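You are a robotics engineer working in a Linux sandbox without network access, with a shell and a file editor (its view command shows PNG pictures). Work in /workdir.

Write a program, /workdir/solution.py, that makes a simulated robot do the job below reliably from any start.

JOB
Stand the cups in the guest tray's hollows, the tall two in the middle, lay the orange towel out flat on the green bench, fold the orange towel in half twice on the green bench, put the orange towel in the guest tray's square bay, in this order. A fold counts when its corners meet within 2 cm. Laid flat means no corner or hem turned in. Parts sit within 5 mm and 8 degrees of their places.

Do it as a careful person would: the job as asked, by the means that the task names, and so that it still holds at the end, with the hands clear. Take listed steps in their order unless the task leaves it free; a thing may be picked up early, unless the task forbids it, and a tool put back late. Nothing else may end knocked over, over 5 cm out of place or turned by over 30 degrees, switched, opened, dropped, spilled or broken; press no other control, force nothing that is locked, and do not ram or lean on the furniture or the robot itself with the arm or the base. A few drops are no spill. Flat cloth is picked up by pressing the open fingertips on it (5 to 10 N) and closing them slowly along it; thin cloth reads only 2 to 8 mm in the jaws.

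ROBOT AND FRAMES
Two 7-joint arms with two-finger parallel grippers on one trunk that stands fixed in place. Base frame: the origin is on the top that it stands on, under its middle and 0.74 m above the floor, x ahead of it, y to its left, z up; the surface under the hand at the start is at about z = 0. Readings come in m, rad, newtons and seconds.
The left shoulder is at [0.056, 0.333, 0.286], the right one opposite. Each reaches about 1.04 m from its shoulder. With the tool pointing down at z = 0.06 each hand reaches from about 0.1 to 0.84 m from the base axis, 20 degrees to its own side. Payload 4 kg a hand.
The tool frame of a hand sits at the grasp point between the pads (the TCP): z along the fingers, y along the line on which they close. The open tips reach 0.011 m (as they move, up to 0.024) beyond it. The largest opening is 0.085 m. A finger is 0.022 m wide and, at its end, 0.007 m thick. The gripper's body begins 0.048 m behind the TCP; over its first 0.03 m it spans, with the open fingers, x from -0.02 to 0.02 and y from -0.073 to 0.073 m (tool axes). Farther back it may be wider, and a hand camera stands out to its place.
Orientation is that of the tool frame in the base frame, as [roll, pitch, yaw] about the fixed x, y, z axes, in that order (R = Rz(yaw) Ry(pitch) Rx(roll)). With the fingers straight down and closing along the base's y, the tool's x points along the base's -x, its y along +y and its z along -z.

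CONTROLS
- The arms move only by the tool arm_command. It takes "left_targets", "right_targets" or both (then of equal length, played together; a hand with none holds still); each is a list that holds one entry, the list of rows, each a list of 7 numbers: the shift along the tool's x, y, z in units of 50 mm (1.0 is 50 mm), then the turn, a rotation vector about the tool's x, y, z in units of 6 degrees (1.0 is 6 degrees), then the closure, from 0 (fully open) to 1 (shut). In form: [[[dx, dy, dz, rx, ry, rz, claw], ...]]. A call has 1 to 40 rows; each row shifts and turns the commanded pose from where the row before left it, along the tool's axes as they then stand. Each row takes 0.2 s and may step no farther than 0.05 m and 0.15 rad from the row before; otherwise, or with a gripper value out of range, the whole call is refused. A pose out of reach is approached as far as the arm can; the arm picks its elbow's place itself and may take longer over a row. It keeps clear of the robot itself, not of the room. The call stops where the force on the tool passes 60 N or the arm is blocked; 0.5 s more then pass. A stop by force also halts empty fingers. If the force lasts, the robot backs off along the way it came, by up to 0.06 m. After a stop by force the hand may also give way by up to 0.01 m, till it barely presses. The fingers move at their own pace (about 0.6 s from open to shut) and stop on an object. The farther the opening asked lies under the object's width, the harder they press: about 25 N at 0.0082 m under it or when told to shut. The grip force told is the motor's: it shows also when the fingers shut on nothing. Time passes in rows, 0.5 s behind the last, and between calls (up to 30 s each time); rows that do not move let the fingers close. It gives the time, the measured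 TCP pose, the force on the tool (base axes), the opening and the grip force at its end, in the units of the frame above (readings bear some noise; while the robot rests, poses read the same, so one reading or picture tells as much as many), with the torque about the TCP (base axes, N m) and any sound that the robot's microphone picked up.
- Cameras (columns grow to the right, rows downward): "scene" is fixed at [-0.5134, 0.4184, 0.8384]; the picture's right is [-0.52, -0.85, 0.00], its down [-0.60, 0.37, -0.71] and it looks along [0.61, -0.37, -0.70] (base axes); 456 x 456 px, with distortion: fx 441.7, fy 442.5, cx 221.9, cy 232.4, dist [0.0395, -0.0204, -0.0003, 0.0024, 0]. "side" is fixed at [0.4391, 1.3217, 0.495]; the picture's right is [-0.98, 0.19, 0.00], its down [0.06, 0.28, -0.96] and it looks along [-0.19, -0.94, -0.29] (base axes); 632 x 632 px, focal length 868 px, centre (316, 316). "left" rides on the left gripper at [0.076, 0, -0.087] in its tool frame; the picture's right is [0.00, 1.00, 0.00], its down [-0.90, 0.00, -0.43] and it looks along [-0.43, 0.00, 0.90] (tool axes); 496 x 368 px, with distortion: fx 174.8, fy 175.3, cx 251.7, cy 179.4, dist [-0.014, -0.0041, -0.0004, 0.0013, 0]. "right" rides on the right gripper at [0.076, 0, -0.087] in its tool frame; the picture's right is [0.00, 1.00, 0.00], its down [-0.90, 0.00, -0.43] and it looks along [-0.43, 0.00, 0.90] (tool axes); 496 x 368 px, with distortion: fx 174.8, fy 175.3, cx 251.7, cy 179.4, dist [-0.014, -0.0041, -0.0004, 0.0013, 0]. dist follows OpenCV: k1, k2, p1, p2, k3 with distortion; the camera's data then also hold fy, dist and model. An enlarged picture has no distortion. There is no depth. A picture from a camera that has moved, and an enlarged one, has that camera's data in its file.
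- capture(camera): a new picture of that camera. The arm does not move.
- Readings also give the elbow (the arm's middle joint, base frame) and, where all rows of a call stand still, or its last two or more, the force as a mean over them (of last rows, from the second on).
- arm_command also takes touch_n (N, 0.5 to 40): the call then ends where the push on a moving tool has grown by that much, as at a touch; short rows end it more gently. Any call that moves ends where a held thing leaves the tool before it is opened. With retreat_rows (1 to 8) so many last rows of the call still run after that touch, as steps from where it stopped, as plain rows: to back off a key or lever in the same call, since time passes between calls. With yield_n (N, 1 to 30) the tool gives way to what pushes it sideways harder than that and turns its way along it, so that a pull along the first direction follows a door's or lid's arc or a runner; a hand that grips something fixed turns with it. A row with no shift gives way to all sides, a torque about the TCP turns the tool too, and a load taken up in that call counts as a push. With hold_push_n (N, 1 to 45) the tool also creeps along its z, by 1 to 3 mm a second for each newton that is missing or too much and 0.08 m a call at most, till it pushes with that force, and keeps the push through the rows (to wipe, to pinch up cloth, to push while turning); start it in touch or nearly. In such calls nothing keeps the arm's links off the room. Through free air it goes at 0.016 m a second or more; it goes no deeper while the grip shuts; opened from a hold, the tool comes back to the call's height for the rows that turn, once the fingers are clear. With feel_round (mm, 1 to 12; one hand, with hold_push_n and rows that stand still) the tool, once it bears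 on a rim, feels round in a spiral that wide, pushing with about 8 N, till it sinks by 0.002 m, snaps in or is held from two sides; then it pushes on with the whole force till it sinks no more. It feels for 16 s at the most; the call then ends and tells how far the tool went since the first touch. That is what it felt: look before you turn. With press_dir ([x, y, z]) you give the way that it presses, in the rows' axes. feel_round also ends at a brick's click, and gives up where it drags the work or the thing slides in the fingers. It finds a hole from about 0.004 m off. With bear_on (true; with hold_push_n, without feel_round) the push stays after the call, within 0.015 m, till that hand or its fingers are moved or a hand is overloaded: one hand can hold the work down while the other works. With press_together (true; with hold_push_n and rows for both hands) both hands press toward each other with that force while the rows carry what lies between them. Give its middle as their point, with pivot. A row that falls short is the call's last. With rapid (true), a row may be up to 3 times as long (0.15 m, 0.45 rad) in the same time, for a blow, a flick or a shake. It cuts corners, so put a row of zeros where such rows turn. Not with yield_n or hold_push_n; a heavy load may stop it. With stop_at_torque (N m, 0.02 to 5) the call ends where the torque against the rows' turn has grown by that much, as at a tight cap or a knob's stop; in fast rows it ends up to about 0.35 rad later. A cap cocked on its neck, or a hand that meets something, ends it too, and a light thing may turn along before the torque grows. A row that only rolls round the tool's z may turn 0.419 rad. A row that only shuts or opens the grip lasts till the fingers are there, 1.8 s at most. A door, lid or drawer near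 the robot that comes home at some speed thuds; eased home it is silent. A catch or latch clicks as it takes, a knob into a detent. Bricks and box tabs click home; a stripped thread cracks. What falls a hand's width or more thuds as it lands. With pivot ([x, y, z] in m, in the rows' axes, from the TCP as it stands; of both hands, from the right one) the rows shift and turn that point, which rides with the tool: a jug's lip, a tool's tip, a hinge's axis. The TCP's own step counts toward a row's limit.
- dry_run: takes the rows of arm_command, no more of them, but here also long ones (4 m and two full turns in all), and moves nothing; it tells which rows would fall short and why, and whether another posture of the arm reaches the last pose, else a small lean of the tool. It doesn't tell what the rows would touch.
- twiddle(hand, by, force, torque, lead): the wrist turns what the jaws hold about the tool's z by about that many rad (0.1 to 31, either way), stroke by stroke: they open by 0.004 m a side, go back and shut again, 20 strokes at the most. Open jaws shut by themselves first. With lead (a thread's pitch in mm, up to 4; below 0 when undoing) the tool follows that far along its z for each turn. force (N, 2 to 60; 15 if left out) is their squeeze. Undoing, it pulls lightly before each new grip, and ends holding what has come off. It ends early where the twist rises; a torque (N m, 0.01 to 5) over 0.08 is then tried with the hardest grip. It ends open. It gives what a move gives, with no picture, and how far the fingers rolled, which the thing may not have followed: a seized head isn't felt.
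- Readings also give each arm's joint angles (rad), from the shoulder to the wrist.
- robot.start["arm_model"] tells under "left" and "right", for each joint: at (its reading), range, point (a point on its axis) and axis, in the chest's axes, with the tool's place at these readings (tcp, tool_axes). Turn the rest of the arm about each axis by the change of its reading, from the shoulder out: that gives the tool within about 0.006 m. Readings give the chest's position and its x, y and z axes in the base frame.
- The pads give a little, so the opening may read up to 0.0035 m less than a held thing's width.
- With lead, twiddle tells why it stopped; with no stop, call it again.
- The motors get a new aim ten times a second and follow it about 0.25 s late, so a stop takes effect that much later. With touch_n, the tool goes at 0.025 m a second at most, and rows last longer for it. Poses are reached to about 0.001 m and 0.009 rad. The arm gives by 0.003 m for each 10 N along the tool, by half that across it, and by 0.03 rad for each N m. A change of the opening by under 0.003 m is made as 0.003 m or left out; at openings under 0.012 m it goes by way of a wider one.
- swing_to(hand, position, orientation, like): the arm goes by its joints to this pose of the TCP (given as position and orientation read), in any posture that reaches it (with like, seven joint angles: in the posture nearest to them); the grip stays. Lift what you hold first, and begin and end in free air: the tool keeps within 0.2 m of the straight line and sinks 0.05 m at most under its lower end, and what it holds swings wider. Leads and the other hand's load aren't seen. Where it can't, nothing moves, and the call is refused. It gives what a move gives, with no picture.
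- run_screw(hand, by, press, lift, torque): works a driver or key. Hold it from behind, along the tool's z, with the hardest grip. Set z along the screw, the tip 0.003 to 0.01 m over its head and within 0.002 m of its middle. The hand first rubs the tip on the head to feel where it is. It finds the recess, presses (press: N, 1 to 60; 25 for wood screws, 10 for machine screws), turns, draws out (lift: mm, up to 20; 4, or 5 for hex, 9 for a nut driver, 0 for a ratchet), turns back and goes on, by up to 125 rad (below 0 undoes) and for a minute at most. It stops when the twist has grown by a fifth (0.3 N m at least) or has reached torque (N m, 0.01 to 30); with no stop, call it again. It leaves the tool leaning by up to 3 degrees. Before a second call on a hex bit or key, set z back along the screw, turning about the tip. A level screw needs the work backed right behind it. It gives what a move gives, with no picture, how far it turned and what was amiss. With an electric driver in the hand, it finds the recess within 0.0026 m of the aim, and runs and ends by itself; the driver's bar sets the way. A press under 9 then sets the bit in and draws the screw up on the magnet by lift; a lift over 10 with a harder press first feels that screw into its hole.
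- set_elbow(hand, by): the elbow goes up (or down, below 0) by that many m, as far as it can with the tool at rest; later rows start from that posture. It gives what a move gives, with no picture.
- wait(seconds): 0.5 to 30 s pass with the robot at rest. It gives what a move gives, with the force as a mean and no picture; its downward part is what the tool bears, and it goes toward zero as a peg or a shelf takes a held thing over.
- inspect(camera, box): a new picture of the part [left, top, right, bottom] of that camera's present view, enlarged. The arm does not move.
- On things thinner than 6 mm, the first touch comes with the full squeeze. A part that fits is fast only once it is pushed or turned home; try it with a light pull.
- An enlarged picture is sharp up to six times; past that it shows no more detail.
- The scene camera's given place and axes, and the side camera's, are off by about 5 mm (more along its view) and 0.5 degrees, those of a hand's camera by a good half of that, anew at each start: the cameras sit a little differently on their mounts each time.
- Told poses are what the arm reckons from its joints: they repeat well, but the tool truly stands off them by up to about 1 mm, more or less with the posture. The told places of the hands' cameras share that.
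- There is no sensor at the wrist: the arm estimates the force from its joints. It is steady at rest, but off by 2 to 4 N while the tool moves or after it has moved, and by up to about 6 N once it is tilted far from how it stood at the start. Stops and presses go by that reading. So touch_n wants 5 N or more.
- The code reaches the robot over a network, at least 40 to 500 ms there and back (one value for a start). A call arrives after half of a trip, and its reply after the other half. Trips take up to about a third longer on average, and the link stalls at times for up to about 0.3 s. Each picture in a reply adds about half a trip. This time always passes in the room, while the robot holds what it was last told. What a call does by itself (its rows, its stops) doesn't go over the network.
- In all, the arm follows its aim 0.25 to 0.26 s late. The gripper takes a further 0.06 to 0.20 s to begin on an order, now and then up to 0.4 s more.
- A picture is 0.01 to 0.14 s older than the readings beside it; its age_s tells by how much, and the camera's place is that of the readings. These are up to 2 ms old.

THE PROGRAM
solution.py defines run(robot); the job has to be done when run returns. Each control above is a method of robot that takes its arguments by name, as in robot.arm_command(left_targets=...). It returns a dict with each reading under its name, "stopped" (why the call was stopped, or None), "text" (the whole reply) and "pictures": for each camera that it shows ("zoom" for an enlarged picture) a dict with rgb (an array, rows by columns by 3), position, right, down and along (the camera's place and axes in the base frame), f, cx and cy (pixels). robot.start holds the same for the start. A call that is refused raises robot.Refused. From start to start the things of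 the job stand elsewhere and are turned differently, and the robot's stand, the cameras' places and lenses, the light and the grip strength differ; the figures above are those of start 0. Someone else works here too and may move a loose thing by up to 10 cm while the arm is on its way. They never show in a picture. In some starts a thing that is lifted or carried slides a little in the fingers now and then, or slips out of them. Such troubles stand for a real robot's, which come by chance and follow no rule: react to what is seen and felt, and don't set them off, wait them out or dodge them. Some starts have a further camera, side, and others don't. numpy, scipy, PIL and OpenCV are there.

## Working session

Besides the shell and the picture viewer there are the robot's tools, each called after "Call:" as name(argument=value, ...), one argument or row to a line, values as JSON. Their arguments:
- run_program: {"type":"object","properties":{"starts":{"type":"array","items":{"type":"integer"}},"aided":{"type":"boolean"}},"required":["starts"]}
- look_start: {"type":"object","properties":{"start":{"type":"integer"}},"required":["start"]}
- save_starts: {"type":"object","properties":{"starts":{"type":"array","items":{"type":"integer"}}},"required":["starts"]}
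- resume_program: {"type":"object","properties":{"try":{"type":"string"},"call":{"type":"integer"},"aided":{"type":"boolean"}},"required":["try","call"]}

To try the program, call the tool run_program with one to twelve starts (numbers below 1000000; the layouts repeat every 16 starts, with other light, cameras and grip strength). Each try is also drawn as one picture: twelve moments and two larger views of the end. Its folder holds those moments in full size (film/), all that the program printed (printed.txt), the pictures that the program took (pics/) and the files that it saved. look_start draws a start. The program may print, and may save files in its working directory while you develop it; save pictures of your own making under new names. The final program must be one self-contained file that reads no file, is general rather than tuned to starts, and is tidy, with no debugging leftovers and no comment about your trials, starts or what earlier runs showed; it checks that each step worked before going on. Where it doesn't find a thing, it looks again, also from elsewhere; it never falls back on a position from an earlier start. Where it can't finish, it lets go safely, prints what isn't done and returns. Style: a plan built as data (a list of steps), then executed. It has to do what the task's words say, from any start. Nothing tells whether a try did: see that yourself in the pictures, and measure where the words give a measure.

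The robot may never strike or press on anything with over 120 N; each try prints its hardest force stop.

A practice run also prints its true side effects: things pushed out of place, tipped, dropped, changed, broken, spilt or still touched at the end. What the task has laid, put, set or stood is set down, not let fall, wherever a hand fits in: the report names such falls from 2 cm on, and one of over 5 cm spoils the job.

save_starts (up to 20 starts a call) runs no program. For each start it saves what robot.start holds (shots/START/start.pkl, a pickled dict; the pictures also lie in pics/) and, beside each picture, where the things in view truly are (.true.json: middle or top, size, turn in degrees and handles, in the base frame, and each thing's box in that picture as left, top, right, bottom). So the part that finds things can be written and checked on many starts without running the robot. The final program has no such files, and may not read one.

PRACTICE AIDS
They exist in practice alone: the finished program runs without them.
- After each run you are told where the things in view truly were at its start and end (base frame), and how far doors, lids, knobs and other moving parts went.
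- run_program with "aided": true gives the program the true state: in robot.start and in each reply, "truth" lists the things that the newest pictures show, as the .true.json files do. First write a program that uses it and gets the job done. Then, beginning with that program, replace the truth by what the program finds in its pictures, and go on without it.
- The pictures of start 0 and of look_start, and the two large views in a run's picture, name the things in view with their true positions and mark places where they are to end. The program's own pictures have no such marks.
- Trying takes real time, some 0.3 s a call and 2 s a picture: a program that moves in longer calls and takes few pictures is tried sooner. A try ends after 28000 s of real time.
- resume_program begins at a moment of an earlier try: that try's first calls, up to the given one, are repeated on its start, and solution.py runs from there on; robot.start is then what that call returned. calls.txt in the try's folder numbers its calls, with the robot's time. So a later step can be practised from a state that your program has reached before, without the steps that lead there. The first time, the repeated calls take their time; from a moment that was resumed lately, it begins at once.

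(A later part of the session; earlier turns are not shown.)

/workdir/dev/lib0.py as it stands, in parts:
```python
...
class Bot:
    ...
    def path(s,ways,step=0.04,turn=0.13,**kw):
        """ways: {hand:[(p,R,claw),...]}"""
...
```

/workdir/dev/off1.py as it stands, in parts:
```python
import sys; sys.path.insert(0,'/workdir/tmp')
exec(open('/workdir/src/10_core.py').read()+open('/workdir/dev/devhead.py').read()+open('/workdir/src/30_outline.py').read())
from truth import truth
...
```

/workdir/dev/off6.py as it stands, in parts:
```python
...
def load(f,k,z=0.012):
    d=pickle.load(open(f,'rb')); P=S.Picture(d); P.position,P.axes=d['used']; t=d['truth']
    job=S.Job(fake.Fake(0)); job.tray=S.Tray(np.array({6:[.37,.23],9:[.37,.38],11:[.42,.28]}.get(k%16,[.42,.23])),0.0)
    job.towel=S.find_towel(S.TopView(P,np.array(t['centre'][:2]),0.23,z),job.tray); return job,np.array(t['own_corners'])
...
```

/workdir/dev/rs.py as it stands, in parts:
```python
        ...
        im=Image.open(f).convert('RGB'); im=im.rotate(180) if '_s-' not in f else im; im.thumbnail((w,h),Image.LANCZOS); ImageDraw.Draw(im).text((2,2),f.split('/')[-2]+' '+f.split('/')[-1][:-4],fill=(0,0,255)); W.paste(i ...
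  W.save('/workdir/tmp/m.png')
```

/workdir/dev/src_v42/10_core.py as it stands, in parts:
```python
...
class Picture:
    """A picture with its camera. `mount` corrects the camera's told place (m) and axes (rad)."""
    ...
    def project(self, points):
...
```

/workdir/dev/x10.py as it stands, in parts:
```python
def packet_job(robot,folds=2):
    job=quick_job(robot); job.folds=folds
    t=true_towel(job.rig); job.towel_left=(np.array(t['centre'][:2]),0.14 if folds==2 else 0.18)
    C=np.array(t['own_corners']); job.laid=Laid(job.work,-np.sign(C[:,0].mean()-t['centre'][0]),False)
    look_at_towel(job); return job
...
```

```bash
cd /workdir && cat src/20_tray.py src/22_cups.py src/24_cupmove.py src/26_cupdo.py; python3 dev/trk.py 049
```

```text
# ---------------------------------------------------------------- seeing the tray

TRAY_HALF = np.array([0.132, 0.122])
TRAY_SIDES = np.array([[1.0, 0], [0, 1], [-1, 0], [0, -1]])
TRAY_TOP, HOLLOW_FLOOR, BAY_FLOOR = 0.018, 0.01, 0.006
BAY, BAY_HALF = np.array([0.032, 0.0]), np.array([0.09, 0.11])
HOLLOWS = ((-0.094, -0.027, 0.0175), (-0.094, 0.027, 0.0175), (-0.094, -0.088, 0.0225), (-0.094, 0.088, 0.0225))  # x, y, radius


@dataclass(frozen=True)
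class Tray:
    """The tray, by its middle and the direction from its hollows to its bay."""
    centre: np.ndarray
    yaw: float

    @property
    def axes(self):
        return np.array([toward(self.yaw), leftward(toward(self.yaw))])

    @property
    def bay(self):
        return self.place(BAY)

    def place(self, local):
        return self.centre + np.asarray(local) @ self.axes

    def local(self, xy):
        return (xy - self.centre) @ self.axes.T

    def covers(self, xy, margin):
        return np.all(np.abs(self.local(xy)) < TRAY_HALF + margin, axis=-1)

    def in_bay(self, xy, margin):
        return np.all(np.abs(self.local(xy) - BAY) < BAY_HALF + margin, axis=-1)

    def floor(self, xy):
        """The height at which a cup would stand at this place."""
        if min(dist(self.local(xy), hollow[:2]) for hollow in HOLLOWS) < 0.006:
            return HOLLOW_FLOOR
        return BAY_FLOOR if self.in_bay(xy, -0.01) else TRAY_TOP if self.covers(xy, 0.0) else 0.0


def spot_tray(picture, centre):
    """The wooden rectangle of the tray's size on the green bench, roughly; or None."""
    view = TopView(picture, centre, 0.48, TRAY_TOP, 0.004)
    wood = view.seen & (view.red > 0.2) & (view.red < 0.46) & (view.yellow > 0.1)
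    offsets, best = view.cell * (np.stack(np.indices((101, 101)), axis=-1) - 50), (0.55, None)
    for yaw in np.radians(range(0, 180, 3)):
        covers = Tray(np.zeros(2), yaw).covers
        rim, round_it = covers(offsets, 0) & ~covers(offsets, -0.016), covers(offsets, 0.02) & ~covers(offsets, 0.004)
        score = cv2.filter2D(np.float32(wood), -1, np.float32(rim / rim.sum() - round_it / round_it.sum()), borderType=cv2.BORDER_CONSTANT)
        if score.max() > best[0]:
            best = score.max(), Tray(view.grid.reshape(-1, 2)[score.argmax()], yaw)
    return best[1]


def tray_border(picture, tray, search):
    """Where wood meets bench near the tray's sides in an enlarged picture, as rows of column, row, height and side."""
    rows, out = [], np.arange(-search - 0.004, search + 0.004, 0.0004)
    for side, (outward, half) in enumerate(zip(TRAY_SIDES, np.tile(TRAY_HALF, 2))):
        z = 0.0 if tray.local(picture.position[:2]) @ outward > half else TRAY_TOP
        along = np.linspace(-0.108, 0.108, 37)[:, None, None] * leftward(outward)
        points = at_height(tray.place(along + (half + out)[:, None] * outward), z)
        rgb, seen = picture.sample(points)
        red, yellow = (ndimage.gaussian_filter1d(tint(rgb), 2) for tint in (redness, yellowness))
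        fall = np.maximum(-np.gradient(red + yellow, axis=1), 1e-6)
        likely = (red[:, :-18] - red[:, 18:] > 0.24) & (yellow[:, :-18] - yellow[:, 18:] > 0.1) & seen[:, :-18] & seen[:, 18:]
        for i in np.flatnonzero(likely.sum(axis=1) > 4):
            k = 9 + np.argmax(fall[i, 9:-9] * likely[i])
            point = np.average(points[i, k - 6:k + 7], axis=0, weights=fall[i, k - 6:k + 7] ** 2)
            rows.append((*picture.project(point), z, side))
    return np.reshape(rows, (-1, 4))


def border_errors(picture, tray, border):
    sides = border[:, 3].astype(int)
    local = tray.local(picture.on_plane(border[:, :2], border[:, 2]))
    return np.sum(local * TRAY_SIDES[sides], axis=1) - TRAY_HALF[sides % 2]


def fit_tray(shots, tray, mount, calibrate=False):
    """The tray, and with `calibrate` also the camera's mount, that best fit its border in these enlarged pictures.
    The tray is None where the pictures do not show it there."""
    leeway = np.array([0.01, 0.01, 0.1, 0.0005] + [0.003 * calibrate] * 3 + [0.005 * calibrate] * 3)

    def changed(steps):
        by = steps * leeway
        return Tray(tray.centre + by[:2], tray.yaw + by[2]), by[3], mount + by[4:]

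    def errors(steps):
        moved, swell, mounted = changed(steps)
        return np.concatenate([border_errors(Picture(shot, mounted), moved, border) - swell for shot, border in zip(shots, borders)])

    steps = np.zeros(10)
    for search in (0.014, 0.005, 0.003):
        moved, _, mounted = changed(steps)
        borders = [tray_border(Picture(shot, mounted), moved, search) for shot in shots]
        across = np.bincount(np.vstack(borders)[:, 3].astype(int) % 2, minlength=2)
        if across.min() < 10:
            return None, mount
        steps = least_squares(lambda s: np.append(np.arcsinh(errors(s) / 0.0006) / 2, s), steps).x
    good = all(len(border) > 20 for border in borders) and np.mean(np.abs(errors(steps)) < 0.0012) > 0.85
    note('FIT', np.std(errors(steps)), steps[3] * leeway[3], [len(b) for b in borders], good)  # DEV
    return changed(steps)[::2] if good else (None, mount)


def hollows_show(picture, tray):
    """How clearly the rims of the hollows show at their places."""
    ring = toward(np.linspace(0, 2 * np.pi, 40, endpoint=False)).T
    rims = [np.vstack([[x, y] + (radius + out) * ring for x, y, radius in HOLLOWS]) for out in (0.003, -0.003)]
    outside, inside = np.log(picture.sample(at_height(tray.place(rims), TRAY_TOP))[0][..., 0] + 3)
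    return np.mean(np.clip(np.abs(outside - inside), 0, 0.15))


def find_tray(picture, rough, mount):
    """The tray in an enlarged picture, from its rough place; or None."""
    fits = [fit_tray([picture.data], Tray(rough.centre, rough.yaw + turn), mount)[0] for turn in (0, np.pi / 2)]
    trays = [Tray(tray.centre, wrap(tray.yaw + turn)) for tray in fits if tray for turn in (0, np.pi)]
    return max(trays, key=lambda tray: hollows_show(picture, tray), default=None)


TRAY_VANTAGES = ((0.42, 0.25), (0.42, -0.05), (0.4, 0.5), (0.45, -0.3), (0.28, 0.15))
CALIBRATION_VIEWS = (((0.0, 0.0), 0.3, 4.7), ((-0.05, -0.09), 0.22, 3.1), ((0.0, 0.0), 0.14, 1.6),
                     ((-0.09, 0.05), 0.24, 1.6), ((0.0, 0.0), 0.22, 0.3))  # place on the tray, height, turn


def tray_picture(rig, tray):
    return rig.close_up(square(tray.centre, 0.17, 0.0))


def search_tray(rig, vantages):
    for spot in vantages:
        rig.look_from(spot, 0.3)
        rough = spot_tray(rig.picture(), spot)
        if rough:
            rig.look_from(rough.centre, 0.28)
            tray = find_tray(tray_picture(rig, rough), rough, rig.mount)
            if tray:
                return tray
    raise Trouble("the tray is nowhere to be seen")


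def measure_tray(job):
    """Find the tray and view it from all round, which also tells how the hand's camera sits on its mount."""
    rig, last, job.tray = job.rig, job.tray, None
    tray = search_tray(rig, ((last.centre,) if last else ()) + TRAY_VANTAGES)
    shots = []
    for place, z, turn in CALIBRATION_VIEWS[::1 if rig.wrist_turn("left", rig.pose["left"]) > 2.5 else -1]:
        rig.look_from(tray.place(place), z, turn)
        shots.append(tray_picture(rig, tray).data)
    job.tray, mount = fit_tray(shots, tray, np.zeros(6), calibrate=True)
    if job.tray is None:
        raise Trouble("the views of the tray do not agree")
    rig.mount = mount
    note('TRAY', job.tray.centre, np.degrees(job.tray.yaw), 1000 * mount); things(rig, 'tray')  # DEV


def look_at_tray(job, place, z, turn=None):
    """An enlarged picture from over this place on the tray, which is measured anew if it has been moved."""
    for _ in range(3):
        if job.tray:
            job.rig.look_from(job.tray.place(place), z, turn)
            picture = tray_picture(job.rig, job.tray)
            now = fit_tray([picture.data], job.tray, job.rig.mount)[0]
            if now and dist(now.centre, job.tray.centre) + 0.1 * abs(now.yaw - job.tray.yaw) < 0.003:
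                return picture
        measure_tray(job)
    raise Trouble("the tray is not seen twice at one place")

# ---------------------------------------------------------------- seeing the cups

@dataclass(frozen=True)
class Kind:
    name: str
    radius: float
    height: float
    lip: float                       # height of the bright line of its rim
    hold: float                      # height over the cup's foot of the lowest point of the fingers that hold it


TALL, LOW = Kind("tall", 0.018, 0.05, 0.0494, 0.018), Kind("low", 0.024, 0.028, 0.026, 0.012)


@dataclass(frozen=True, eq=False)
class Cup:
    """An upright cup, by the middle of its foot."""
    kind: Kind
    xy: np.ndarray
    z: float = 0.0

    @property
    def top(self):
        return self.z + self.kind.height

    @property
    def balls(self):
        """Small balls round its outside."""
        ring = self.xy + self.kind.radius * toward(np.linspace(0, 2 * np.pi, 16, endpoint=False)).T
        return at_height(np.vstack([at_height(ring, self.z), at_height(ring, self.top)]), 0.0)

    def grip(self, heading, lean, opening):
        """The pose whose pads, closing, meet the cup's sides near the rim."""
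        z = self.z + self.kind.hold + 0.011 * abs(np.sin(lean))
        contact = min(self.top - 0.001, z + 0.02)
        return Pose(self.xy - (contact - z) * np.tan(lean) * toward(heading), z, heading, opening, lean)


def seats(tray):
    """The cups as they are to stand in the tray."""
    return [Cup(TALL if radius < 0.02 else LOW, tray.place([x, y]), HOLLOW_FLOOR) for x, y, radius in HOLLOWS]


def rim_scores(view, radius):
    """For each cell of a top view, how well a white cup's rim of this radius fits round it (1 at best)."""
    rgb = cv2.GaussianBlur(view.rgb, (0, 0), 0.0005 / view.cell)
    light = np.log(rgb.sum(axis=-1) + 10)
    white = np.clip((view.red - view.yellow) / 0.2, 0, 1) * (view.red < 0.24) * (rgb.mean(axis=-1) > 0.3 * view.bench.mean())
    white = np.float32(white * view.seen)

    def beside(field, offset):
        move = np.float32([[1, 0, offset[1] / view.cell], [0, 1, offset[0] / view.cell]])
        return cv2.warpAffine(field, move, field.shape[::-1], flags=cv2.INTER_LINEAR | cv2.WARP_INVERSE_MAP)

    ways, score = toward(np.linspace(0, 2 * np.pi, 24, endpoint=False)).T, 0.0
    for way in ways:
        rim, inside, outside = (radius - 0.0014) * way, (radius - 0.0055) * way, (radius + 0.0022) * way
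        rim_light, rim_white = beside(light, rim), beside(white, rim)
        ridge = np.tanh((rim_light - beside(light, inside)) / 0.15)
        edge = np.tanh((rim_light - beside(light, outside)) / 0.25 + rim_white - beside(white, outside))
        score += rim_white * (ridge * beside(white, inside) + edge) / 2
    return score / len(ways)


def see_cups(picture, centre, half, z=0.0, kinds=(TALL, LOW), least=0.55):
    """The cups that stand at height z in this part of a picture, each with its score, the clearest first."""
    found = []
    for kind in kinds:
        view = TopView(picture, centre, half + 0.03, z + kind.lip)
        score = rim_scores(view, kind.radius)
        for cell in np.argwhere((score > least) & (score == ndimage.maximum_filter(score, 31))):
            near = np.maximum(score[cell[0] - 3:cell[0] + 4, cell[1] - 3:cell[1] + 4] - 0.7 * score[tuple(cell)], 0)
            if near.shape == (7, 7):
                found.append((float(score[tuple(cell)]), Cup(kind, view.place(cell - 3 + ndimage.center_of_mass(near)), z)))
    return clearest(found)


def clearest(found):
    """Of scored sightings that overlap, the best."""
    found = sorted(found, key=lambda pair: -pair[0])
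    return [(score, cup) for k, (score, cup) in enumerate(found) if all(dist(cup.xy, other.xy) > 0.034 for _, other in found[:k])]

# ---------------------------------------------------------------- planning the cups' ways

# Upright cylinders (x, y, radius, top): the left arm's foot, and the trunk's foot, bracket and pole.
ROBOT_POSTS = [(0.06, 0.33, 0.052, 0.36), (0.0, 0.0, 0.05, 0.11), (0.056, 0.011, 0.02, 0.11), (0.056, -0.011, 0.02, 0.11),
               (-0.02, 0.0, 0.035, 1.0)]
CUP_LEANS = np.radians([0, 8, -8, 16, -16, 23, -23, 30, 35, 40, 45])
CUP_HEADINGS = np.radians(range(-135, 480, 10))
CARRY_HEIGHTS = (0.011, 0.029, 0.047, 0.069)
HOVER = 0.085                        # height of the fingertips that clears every cup


class Surroundings:
    """What the left hand has to keep clear of among the cups."""

    def __init__(self, tray, cups):
        self.tray = tray
        self.posts = np.array(ROBOT_POSTS + [(*cup.xy, cup.kind.radius, cup.top) for cup in cups])

    def gaps(self, balls):
        """The room between these balls and each post, and lastly the tray."""
        beside = np.hypot(balls[:, :1] - self.posts[:, 0], balls[:, 1:2] - self.posts[:, 1]) - self.posts[:, 2]
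        beside = np.column_stack([beside, (np.abs(self.tray.local(balls[:, :2])) - TRAY_HALF).max(axis=1)])
        above = balls[:, 2:3] - np.append(self.posts[:, 3], TRAY_TOP)
        return (np.hypot(np.maximum(beside, 0), np.maximum(above, 0)) - balls[:, 3:]).min(axis=0)

    def crowding(self, balls):
        """A cost for the lack of room round these balls; infinite where they touch something."""
        gaps = self.gaps(balls)
        return np.inf if gaps.min() < 0.002 else float(np.sum(np.maximum(1 - gaps / 0.018, 0) ** 2))


@lru_cache(200)
def grips_in_reach(rig, cup, lean, play):
    """The grips with this lean that the left hand can come to, each with the balls that it sweeps on its way in."""
    grips = []
    for heading in CUP_HEADINGS:
        grip = cup.grip(heading, lean, 2 * cup.kind.radius + play)
        if rig.reaches("left", grip) and rig.reaches("left", grip.drawn_back(HOVER)):
            way = [grip.drawn_back(z) for z in np.linspace(grip.z, HOVER, 4)]
            grips.append((grip, np.vstack([part for p in way for part in (p.balls, p.finger_balls)])))
    return grips


def free_grips(rig, cup, around, lean, play):
    """Those of them that touch nothing, as (cost, pose). Reaching behind the robot costs extra."""
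    grips = [(around.crowding(swept) + 3 * max(-swept[:, 0].min(), 0), grip)
             for grip, swept in grips_in_reach(rig, cup, lean, play)]
    return [grip for grip in grips if grip[0] < np.inf]


def carrying_way(rig, cup, take, put, around, wider):
    """A way for the hand from one grip to the other that keeps the cup low, as (cost, poses), or None."""
    ends = [p.but(z=take.z - cup.z, opening=2 * cup.kind.radius) for p in (take, put)]
    count = 8 + int(40 * dist(take.xy, put.xy) + 8 * abs(put.heading - take.heading))
    way = [ends[0]] + [rig.round_shoulder("left", *ends, f / count, wider) for f in range(1, count)] + [ends[1]]
    heights = []
    for pose in way:
        held = Cup(cup.kind, pose.xy + dist(cup.xy, take.xy) * np.sign(take.lean) * toward(pose.heading))
        balls = np.vstack([pose.balls, pose.finger_balls, held.balls])
        heights.append(next((z for z in CARRY_HEIGHTS if around.gaps(balls + [0, 0, z, 0]).min() > 0.007), None))
< truncated lines 313-396 >
... - sum(seat.kind is kind for seat in job.seated) for kind in (TALL, LOW)}
        job.loose = [cup for kind, count in missing.items() for cup in [c for c in cups if c.kind is kind][:count]]
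        if len(job.seated + job.loose) == len(HOLLOWS):
            note('SEEN', len(job.seated), [(round(s, 2), c.kind.name[0], np.round(c.xy, 4).tolist(), c.z) for s, c in clearest(found)]); things(rig, 'seen')  # DEV
            return
        spot = rig.shoulder["left"][:2] + out * toward(angle)
        rig.look_from(spot, 0.22, turn)
        picture = rig.close_up(square(spot, 0.2, 0.0))
        found += sightings(picture, job.tray, spot, 0.3)
        keep(rig, 'survey', picture)  # DEV
    raise Trouble("not all four cups are seen standing")


def open_and_leave(rig, opening):
    apart = rig.pose["left"].but(opening=opening)
    rig.go("left", apart, apart, apart, apart.drawn_back(HOVER))


def take_cup(rig, move):
    """Grip the cup, after a last look from just over it. Gives how far off the planned place the grip is."""
    cup, width = move.cup, 2 * move.cup.kind.radius
    rig.travel({"left": move.take.drawn_back(HOVER)})
    picture = rig.close_up(square(cup.xy, 0.055, cup.top))
    keep(rig, 'hover', picture)  # DEV
    seen = see_cups(picture, cup.xy, 0.006, cup.z, [cup.kind])
    if not seen:
        raise Trouble("the cup is no longer at its place")
    grip = move.take.shifted(seen[0][1].xy - cup.xy)
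    rig.go("left", grip.drawn_back(cup.top + 0.012))
    if rig.go("left", grip, touch_n=7):
        rig.go("left", grip.drawn_back(HOVER))
        raise Trouble("the fingers touched something on their way round the cup")
    rig.go("left", *[grip.but(opening=width + more) for more in (0.006, 0.0, -SQUEEZE, -SQUEEZE, -SQUEEZE)])
    note('WIDTH', rig.width('left'), grip.xy - move.take.xy); things(rig, 'shut')  # DEV
    check_hold(rig, move)


def check_hold(rig, move):
    if abs(rig.width("left") - 2 * move.cup.kind.radius + 0.001) > 0.004:
        open_and_leave(rig, move.take.opening)
        raise Trouble("the cup is not in the fingers")


def carry_cup(rig, move, way):
    opening = rig.pose["left"].opening
    rig.go("left", *[p.but(opening=opening) for p in way], step=0.02)
    note('WIDTH', rig.width('left')); things(rig, 'over')  # DEV
    check_hold(rig, move)


def lower_cup(rig, put):
    """Lower the held cup till it bears on something; gives how far over the pose `put` that is."""
    put = put.but(opening=rig.pose["left"].opening)
    rig.go("left", put.but(z=max(rig.pose["left"].z, put.z + 0.012)), step=0.01)
    rig.go("left", put.shifted(up=-0.003), step=0.002, touch_n=6)
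    note('PUT', rig.read_pose("left").z - put.z); things(rig, 'down')  # DEV
    return rig.read_pose("left").z - put.z


def feel_into_hollow(rig, move):
    """Lower the cup at the hollow's place, and round it if it bears on the rim; tells whether it went in."""
    for offset in FEELING:
        if lower_cup(rig, move.put.shifted(offset)) < 0.004:
            return True
        rig.go("left", rig.pose["left"].shifted(up=0.004))
        check_hold(rig, move)
    return False


def seat_a_cup(job):
    """Take the cup that is best taken next to its hollow. If it does not go in, it is stood back where it was."""
    rig = job.rig
    move = plan_cups(rig, job.tray, job.loose, job.seated)[0]
    if move.take is None:
        raise Trouble("the hand has no room to take a cup")
    note('MOVE', move.cup.kind.name, move.cup.xy, move.goal.xy, np.degrees([move.take.lean, move.take.heading, move.put.heading]), move.cost)  # DEV
    take_cup(rig, move)
    carry_cup(rig, move, [rig.pose["left"].but(z=move.way[0].z)] + move.way)
    if not feel_into_hollow(rig, move):
        carry_cup(rig, move, [p.shifted(up=0.008) for p in move.way[::-1]])
        lower_cup(rig, move.take)
    open_and_leave(rig, move.put.opening)
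049_start33
049_start34
  fold1    [5, -1, 5] [1, -4, 9]
    SIZE [279, 140, 282, 138] [2, 4, 6, 1]
    VAR 0.0 0.028
    HELD [0.0029]
  2        [483, -212, 1] [6, -2, 2] [0, -5, 2] [-2, 4, 16] top 0.033 gap 17/10
    SIZE [139, 135, 142, 143] [1, 4, 6, 4]
  viewed   [483, -212, 1] [6, -2, 2] [0, -5, 2] [-2, 4, 16] top 0.033 gap 17/10
  combed   [482, -214, 1] [6, -1, 2] [0, -5, 2] [-1, 4, 14] top 0.031 gap 15/9
  2        [482, -214, 1] [6, -1, 2] [0, -5, 2] [-1, 4, 14] top 0.031 gap 15/9
    SIZE [140, 136, 142, 143] [1, 4, 6, 5]
    VAR 0.033
    HELD [0.0036]
  pinched  [489, -215, 1] [5, -2, 2] [0, -5, 2] [0, 5, 14] top 0.026 gap 16/10
  bay      [522, 164, 7] [7, 5, 2] [0, 5, 4] [2, 17, 12] top 0.029 gap 21/17
    SIZE [139, 142, 147, 142] [3, 8, 5, 3]
    BAY [-2, -6] [0, -5] 7
  viewed   [522, 164, 7] [7, 5, 2] [0, 5, 4] [2, 17, 12] top 0.029 gap 21/17
  combed   [521, 165, 7] [7, 4, 2] [0, 4, 4] [2, 16, 11] top 0.029 gap 20/16
049_start35
  fold1    [4, -1, 2] [1, -6, 3]
    SIZE [134, 277, 139, 280] [0, 1, 5, 6]
    VAR 0.8 0.028
    HELD [0.0029]
  2        [483, -215, 1] [3, -1, 1] [6, 7, 4] [5, 5, 14] top 0.023 gap 16/9
    SIZE [139, 139, 140, 134] [3, 2, 5, 2]
  viewed   [483, -215, 1] [3, -1, 1] [6, 7, 4] [5, 5, 14] top 0.023 gap 16/9
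  combed   [483, -215, 1] [3, -1, 1] [6, 7, 4] [5, 4, 12] top 0.023 gap 14/9
  2        [483, -215, 1] [3, -1, 1] [6, 7, 4] [5, 4, 12] top 0.023 gap 14/9
    SIZE [140, 138, 141, 135] [2, 2, 4, 3]
    VAR 0.04
    HELD [0.0112]
  pinched  [481, -221, 1] [4, -1, 2] [7, 6, 3] [7, 4, 11] top 0.025 gap 14/9
  2        [482, -219, 1] [3, -2, 1] [7, 6, 4] [8, 6, 11] top 0.02 gap 15/10
    SIZE [140, 142, 135, 138] [1, 7, 1, 4]
    VAR 0.04
    HELD [0.0108]
  pinched  [480, -224, 1] [3, -1, 1] [7, 6, 4] [13, 11, 12] top 0.026 gap 21/17
  2        [481, -225, 1] [3, -1, 1] [8, 8, 4] [16, 15, 13] top 0.02 gap 25/22
    SIZE [140, 154, 135, 134] [1, 16, 1, 4]
    VAR 0.04
    HELD [0.0056]
  pinched  [479, -230, 1] [3, -2, 1] [9, 7, 4] [17, 15, 13] top 0.031 gap 26/23
  bay      [535, 172, 7] [2, 1, 1] [6, 15, 4] [6, 23, 19] top 0.031 gap 30/24
    SIZE [133, 140, 156, 135] [3, 2, 16, 2]
    BAY [10, -2] [12, 0] 12
  viewed   [535, 172, 7] [2, 1, 1] [6, 15, 4] [6, 23, 19] top 0.031 gap 30/24
  combed   [553, 163, 7] [1, 2, 1] [1, 19, 2] [12, 17, 18] top 0.027 gap 28/21
049_start36
  fold1    [21, 37, 1] [-6, -3, 14]
    SIZE [276, 137, 275, 138] [10, 1, 1, 5]
    VAR 0.0 0.014
    HELD [0.0031]
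  2        [390, -271, 1] [11, 39, 1] [-2, -19, 0] [-1, 3, 11] top 0.028 gap 59/59
    SIZE [138, 147, 137, 146] [5, 5, 12, 4]
  viewed   [390, -271, 1] [11, 39, 1] [-2, -19, 0] [-1, 3, 11] top 0.028 gap 59/59
  combed   [374, -314, 1] [5, 41, 1] [0, -21, 0] [-16, -4, 2] top 0.021 gap 62/62
  2        [374, -314, 1] [5, 41, 1] [0, -21, 0] [-16, -4, 2] top 0.021 gap 62/62
    SIZE [133, 146, 152, 148] [1, 17, 18, 2]
    VAR 0.025
    HELD [0.0074]
  pinched  [383, -320, 1] [2, 41, 2] [1, -20, 0] [-16, -5, 8] top 0.025 gap 61/61
  bay      [377, 179, 7] [25, 30, 2] [-12, -20, 0] [-14, 6, 10] top 0.029 gap 62/62
    SIZE [151, 151, 148, 136] [11, 16, 3, 1]
    BAY [-11, -9] [-10, -3] -10
  viewed   [377, 179, 7] [25, 30, 2] [-12, -20, 0] [-14, 6, 10] top 0.029 gap 62/62
  combed   [365, 174, 7] [26, 29, 2] [-13, -19, 0] [-19, -3, 18] top 0.028 gap 62/62
049_start37
  fold1    [-10, 4, 0] [-9, 3, 1]
    SIZE [138, 275, 138, 271] [4, 7, 1, 1]
    VAR 0.8 0.014
    HELD [0.0027]
  2        [392, -275, 3] [-10, 1, 1] [-3, -4, 19] [1, 12, 24] top 0.027 gap 28/16
    SIZE [138, 124, 137, 137] [3, 1, 3, 2]
  viewed   [392, -275, 3] [-10, 1, 1] [-3, -4, 19] [1, 12, 24] top 0.027 gap 28/16
  combed   [378, -294, 2] [-10, 0, 2] [-6, -8, 16] [-8, 1, 23] top 0.025 gap 24/10
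  2        [378, -294, 2] [-10, 0, 2] [-6, -8, 16] [-8, 1, 23] top 0.025 gap 24/10
    SIZE [138, 134, 135, 136] [3, 1, 3, 2]
    VAR 0.033
    HELD [0.0036]
  pinched  [375, -303, 2] [-10, 1, 2] [-7, -8, 16] [-13, 9, 19] top 0.028 gap 25/18
  bay      [388, 161, 9] [-9, 3, 1] [-10, 2, 16] [-7, 22, 22] top 0.031 gap 32/23
    SIZE [131, 139, 139, 138] [2, 7, 2, 2]
    BAY [-1, -6] [-2, -6] -5
  viewed   [388, 161, 9] [-9, 3, 1] [-10, 2, 16] [-7, 22, 22] top 0.031 gap 32/23
  combed   [374, 151, 8] [-10, 3, 1] [-12, 0, 11] [-22, 18, 23] top 0.031 gap 37/28
049_start39
  fold1    [-2, 8, 15] [6, -3, 1]
    SIZE [278, 128, 276, 139] [1, 3, 6, 2]
    VAR 0.8 0.028
    HELD [0.0032]
  2        [463, -267, 1] [5, 6, 7] [4, 1, 27] [9, 13, 33] top 0.034 gap 37/16
    SIZE [140, 144, 131, 137] [8, 2, 1, 2]
  viewed   [463, -267, 1] [5, 6, 7] [4, 1, 27] [9, 13, 33] top 0.034 gap 37/16
  combed   [462, -269, 1] [5, 2, 1] [5, -1, 16] [12, 5, 16] top 0.023 gap 21/13
  2        [462, -269, 1] [5, 2, 1] [5, -1, 16] [12, 5, 16] top 0.023 gap 21/13
    SIZE [138, 143, 137, 137] [7, 3, 1, 2]
    VAR 0.025
    HELD [0.004]
  pinched  [455, -275, 1] [5, 2, 1] [6, 0, 19] [17, 10, 14] top 0.034 gap 24/20
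  bay      [516, 162, 7] [4, 7, 3] [5, 11, 18] [9, 23, 14] top 0.031 gap 28/25
    SIZE [132, 136, 149, 141] [0, 4, 12, 3]
    BAY [4, -1] [1, 2] 4
  viewed   [516, 162, 7] [4, 7, 3] [5, 11, 18] [9, 23, 14] top 0.031 gap 28/25
  combed   [517, 162, 7] [4, 7, 2] [5, 10, 18] [9, 23, 14] top 0.031 gap 28/25
049_start41
  fold1    [2, -6, 5] [-13, 9, 0]
    SIZE [135, 273, 135, 282] [10, 2, 6, 12]
    VAR 0.8 0.014
    HELD [0.0027]
  2        [464, -124, 1] [3, -7, 3] [-14, -26, 0] [5, -2, 5] top 0.031 gap 31/31
    SIZE [142, 136, 132, 137] [10, 19, 2, 3]
  viewed   [464, -124, 1] [3, -7, 3] [-14, -26, 0] [5, -2, 5] top 0.031 gap 31/31
  combed   [463, -125, 1] [3, -7, 3] [-14, -27, 2] [6, -3, 5] top 0.03 gap 31/31
  2        [463, -125, 1] [3, -7, 3] [-14, -27, 2] [6, -3, 5] top 0.03 gap 31/31
    SIZE [142, 137, 134, 137] [8, 19, 2, 3]
    VAR 0.04
    HELD [0.0055]
  pinched  [461, -133, 1] [2, -7, 3] [-16, -23, 2] [6, 3, 4] top 0.036 gap 34/34
  bay      [474, 335, 7] [3, 2, 5] [-17, -17, 6] [5, 17, 5] top 0.034 gap 41/40
    SIZE [137, 146, 137, 133] [7, 19, 2, 1]
    BAY [6, 6] [2, 13] -1
  viewed   [474, 335, 7] [3, 2, 5] [-17, -17, 6] [5, 17, 5] top 0.034 gap 41/40
  combed   [475, 333, 7] [3, 1, 3] [-18, -16, 6] [5, 16, 5] top 0.033 gap 39/39
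049_start42
  fold1    [4, -5, 3] [5, -7, 4]
    SIZE [274, 138, 279, 136] [1, 4, 7, 1]
    VAR 0.0 0.028
    HELD [0.0036]
  2        [485, -216, 1] [4, -4, 2] [0, 0, 6] [-1, 4, 14] top 0.017 gap 15/9
    SIZE [138, 141, 139, 138] [5, 1, 5, 1]
  viewed   [485, -216, 1] [4, -4, 2] [0, 0, 6] [-1, 4, 14] top 0.017 gap 15/9
  combed   [484, -215, 1] [4, -5, 2] [0, -1, 6] [0, 2, 12] top 0.016 gap 13/8
  2        [484, -215, 1] [4, -5, 2] [0, -1, 6] [0, 2, 12] top 0.016 gap 13/8
    SIZE [139, 141, 139, 138] [5, 1, 4, 3]
    VAR 0.025
    HELD [0.0024]
  pinched  [470, -234, 1] [4, -5, 2] [0, 1, 7] [11, 18, 10] top 0.025 gap 25/24
  bay      [494, 141, 7] [3, -3, 3] [-1, 9, 6] [12, 25, 8] top 0.025 gap 30/29
    SIZE [142, 150, 150, 136] [3, 10, 2, 1]
    BAY [-12, -9] [-11, -9] -5
  viewed   [494, 141, 7] [3, -3, 3] [-1, 9, 6] [12, 25, 8] top 0.025 gap 30/29
  combed   [494, 141, 7] [3, -3, 2] [-1, 9, 6] [12, 24, 8] top 0.026 gap 29/28
049_start43
  fold1    [6, -7, 3] [4, -5, 2]
    SIZE [132, 272, 138, 279] [2, 0, 4, 6]
    VAR 0.8 0.028
    HELD [0.0032]
  2        [484, -157, 1] [6, -6, 1] [5, -14, 1] [-3, -16, 11] top 0.025 gap 20/16
    SIZE [140, 136, 139, 138] [3, 5, 3, 3]
  viewed   [484, -157, 1] [6, -6, 1] [5, -14, 1] [-3, -16, 11] top 0.025 gap 20/16
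  combed   [485, -156, 1] [6, -7, 1] [5, -15, 2] [-2, -18, 9] top 0.021 gap 20/18
  2        [485, -156, 1] [6, -7, 1] [5, -15, 2] [-2, -18, 9] top 0.021 gap 20/18
    SIZE [138, 139, 136, 139] [3, 3, 4, 3]
    VAR 0.033
    HELD [0.0048]
  pinched  [491, -158, 1] [6, -6, 1] [5, -14, 2] [-1, -17, 9] top 0.031 gap 19/17
  bay      [519, 229, 7] [7, 0, 1] [8, -4, 3] [4, -5, 10] top 0.025 gap 12/9
    SIZE [142, 142, 140, 136] [3, 5, 0, 2]
    BAY [2, 3] [0, 4] 5
  viewed   [519, 229, 7] [7, 0, 1] [8, -4, 3] [4, -5, 10] top 0.025 gap 12/9
  combed   [518, 231, 7] [8, 0, 1] [8, -4, 3] [4, -5, 10] top 0.024 gap 12/9
049_start44
  fold1    [-8, 5, 2] [-9, 2, 1]
    SIZE [140, 278, 137, 274] [4, 7, 2, 1]
    VAR 0.0 0.014
    HELD [0.0029]
  2        [380, -215, 1] [-8, 4, 0] [-8, -15, 5] [-4, -4, 7] top 0.023 gap 20/19
    SIZE [144, 138, 140, 140] [2, 1, 3, 7]
  viewed   [380, -215, 1] [-8, 4, 0] [-8, -15, 5] [-4, -4, 7] top 0.023 gap 20/19
  combed   [367, -231, 1] [-7, 4, 0] [-22, -16, 0] [-23, -12, 6] top 0.025 gap 27/27
  2        [367, -231, 1] [-7, 4, 0] [-22, -16, 0] [-23, -12, 6] top 0.025 gap 27/27
    SIZE [138, 155, 156, 135] [2, 19, 2, 3]
    VAR 0.04
    HELD [0.0036]
  pinched  [366, -235, 1] [-8, 4, 0] [-22, -17, 0] [-24, -11, 5] top 0.023 gap 28/28
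  bay      [378, 175, 7] [-9, 12, 1] [-27, 1, 17] [-25, 12, 18] top 0.025 gap 33/28
    SIZE [143, 164, 148, 137] [5, 25, 3, 5]
    BAY [-9, -10] [-11, -6] -18
  viewed   [378, 175, 7] [-9, 12, 1] [-27, 1, 17] [-25, 12, 18] top 0.025 gap 33/28
  combed   [371, 167, 8] [-9, 10, 1] [-31, 1, 15] [-26, 7, 16] top 0.029 gap 34/31
049_start46
  fold1    [-1, 0, 2] [-3, 3, 4]
    SIZE [277, 137, 274, 138] [0, 8, 9, 6]
    VAR 0.0 0.028
    HELD [0.0028]
  2        [487, -226, 1] [0, -2, 1] [-9, 12, 20] [-4, 12, 25] top 0.029 gap 28/17
    SIZE [139, 140, 134, 137] [3, 1, 5, 4]
  viewed   [487, -226, 1] [0, -2, 1] [-9, 12, 20] [-4, 12, 25] top 0.029 gap 28/17
  combed   [487, -227, 1] [3, 0, 1] [-3, 7, 12] [3, 5, 11] top 0.028 gap 14/9
  2        [487, -227, 1] [3, 0, 1] [-3, 7, 12] [3, 5, 11] top 0.028 gap 14/9
    SIZE [139, 139, 134, 137] [3, 1, 2, 4]
    VAR 0.033
    HELD [0.0048]
  pinched  [481, -234, 1] [2, -1, 1] [4, 19, 13] [3, 16, 11] top 0.026 gap 23/20
  bay      [510, 154, 7] [2, 0, 0] [2, 16, 13] [1, 21, 11] top 0.031 gap 24/21
    SIZE [140, 146, 140, 139] [4, 2, 3, 2]
    BAY [-11, -3] [-5, -5] 0
  viewed   [510, 154, 7] [2, 0, 0] [2, 16, 13] [1, 21, 11] top 0.031 gap 24/21
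  combed   [509, 153, 7] [2, 0, 1] [2, 16, 11] [2, 20, 10] top 0.031 gap 22/20
049_start48
  fold1    [-3, 7, 11] [-6, 0, 2]
    SIZE [139, 277, 135, 273] [0, 2, 4, 7]
    VAR 0.0 0.014
    HELD [0.0026]
  2        [484, -216, 1] [0, 8, 3] [-6, -2, 13] [-5, 6, 13] top 0.02 gap 15/12
    SIZE [139, 135, 135, 138] [4, 2, 3, 4]
  viewed   [484, -216, 1] [0, 8, 3] [-6, -2, 13] [-5, 6, 13] top 0.02 gap 15/12
  combed   [484, -215, 1] [1, 7, 3] [-4, -4, 9] [-2, 3, 10] top 0.02 gap 13/12
  2        [484, -215, 1] [1, 7, 3] [-4, -4, 9] [-2, 3, 10] top 0.02 gap 13/12
    SIZE [139, 136, 137, 138] [3, 1, 4, 4]
    VAR 0.025
    HELD [0.0026]
  pinched  [477, -223, 1] [1, 7, 3] [-5, -2, 11] [-1, 7, 10] top 0.032 gap 13/11
  bay      [509, 155, 7] [-1, 6, 3] [-10, 0, 8] [-7, 9, 9] top 0.031 gap 15/11
    SIZE [142, 147, 134, 131] [11, 1, 2, 1]
    BAY [-5, -1] [-5, -2] -5
  viewed   [509, 155, 7] [-1, 6, 3] [-10, 0, 8] [-7, 9, 9] top 0.031 gap 15/11
  combed   [509, 155, 7] [-1, 5, 3] [-9, 0, 8] [-5, 8, 9] top 0.024 gap 13/9
```

```bash
cd /workdir && cat > dev/cv.py <<'EOF'
"""cv.py OUT N W files...: montage of corner views with true corners"""
import sys,pickle,glob,numpy as np,cv2
sys.path.insert(0,'/workdir')
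exec(open('/workdir/src/10_core.py').read())
rows=[]
mark=int(sys.argv[1]); W=int(sys.argv[2])
for f in sys.argv[3:]:
    d=pickle.load(open(f,'rb')); C=np.array(d['truth']['own_corners']); row=[]
    for v in d['views']:
        P=Picture(v); im=np.ascontiguousarray(np.asarray(v['rgb'])[...,::-1])
        if mark:
            for p in P.project(C): cv2.circle(im,tuple(int(x) for x in p),3,(255,0,0),-1)
        s=W/max(im.shape[:2]); im=cv2.resize(im,None,fx=s,fy=s,interpolation=cv2.INTER_AREA); t=np.zeros((W*3//4,W,3),np.uint8); h=min(im.shape[0],t.shape[0]); t[:h,:im.shape[1]]=im[:h]; row.append(t)
    while len(row)<4: row.append(np.zeros_like(row[0]))
    r=np.hstack(row); cv2.putText(r,f.split('/')[-2][4:]+f[-9:-4],(3,14),0,0.5,(255,255,255),1); rows.append(r)
cv2.imwrite('/workdir/tmp/m.png',np.vstack(rows))
EOF
python3 dev/cv.py 1 440 runs/049_start{34,39,42,46}/c*_bay.pkl
```

```text
(no output)
```

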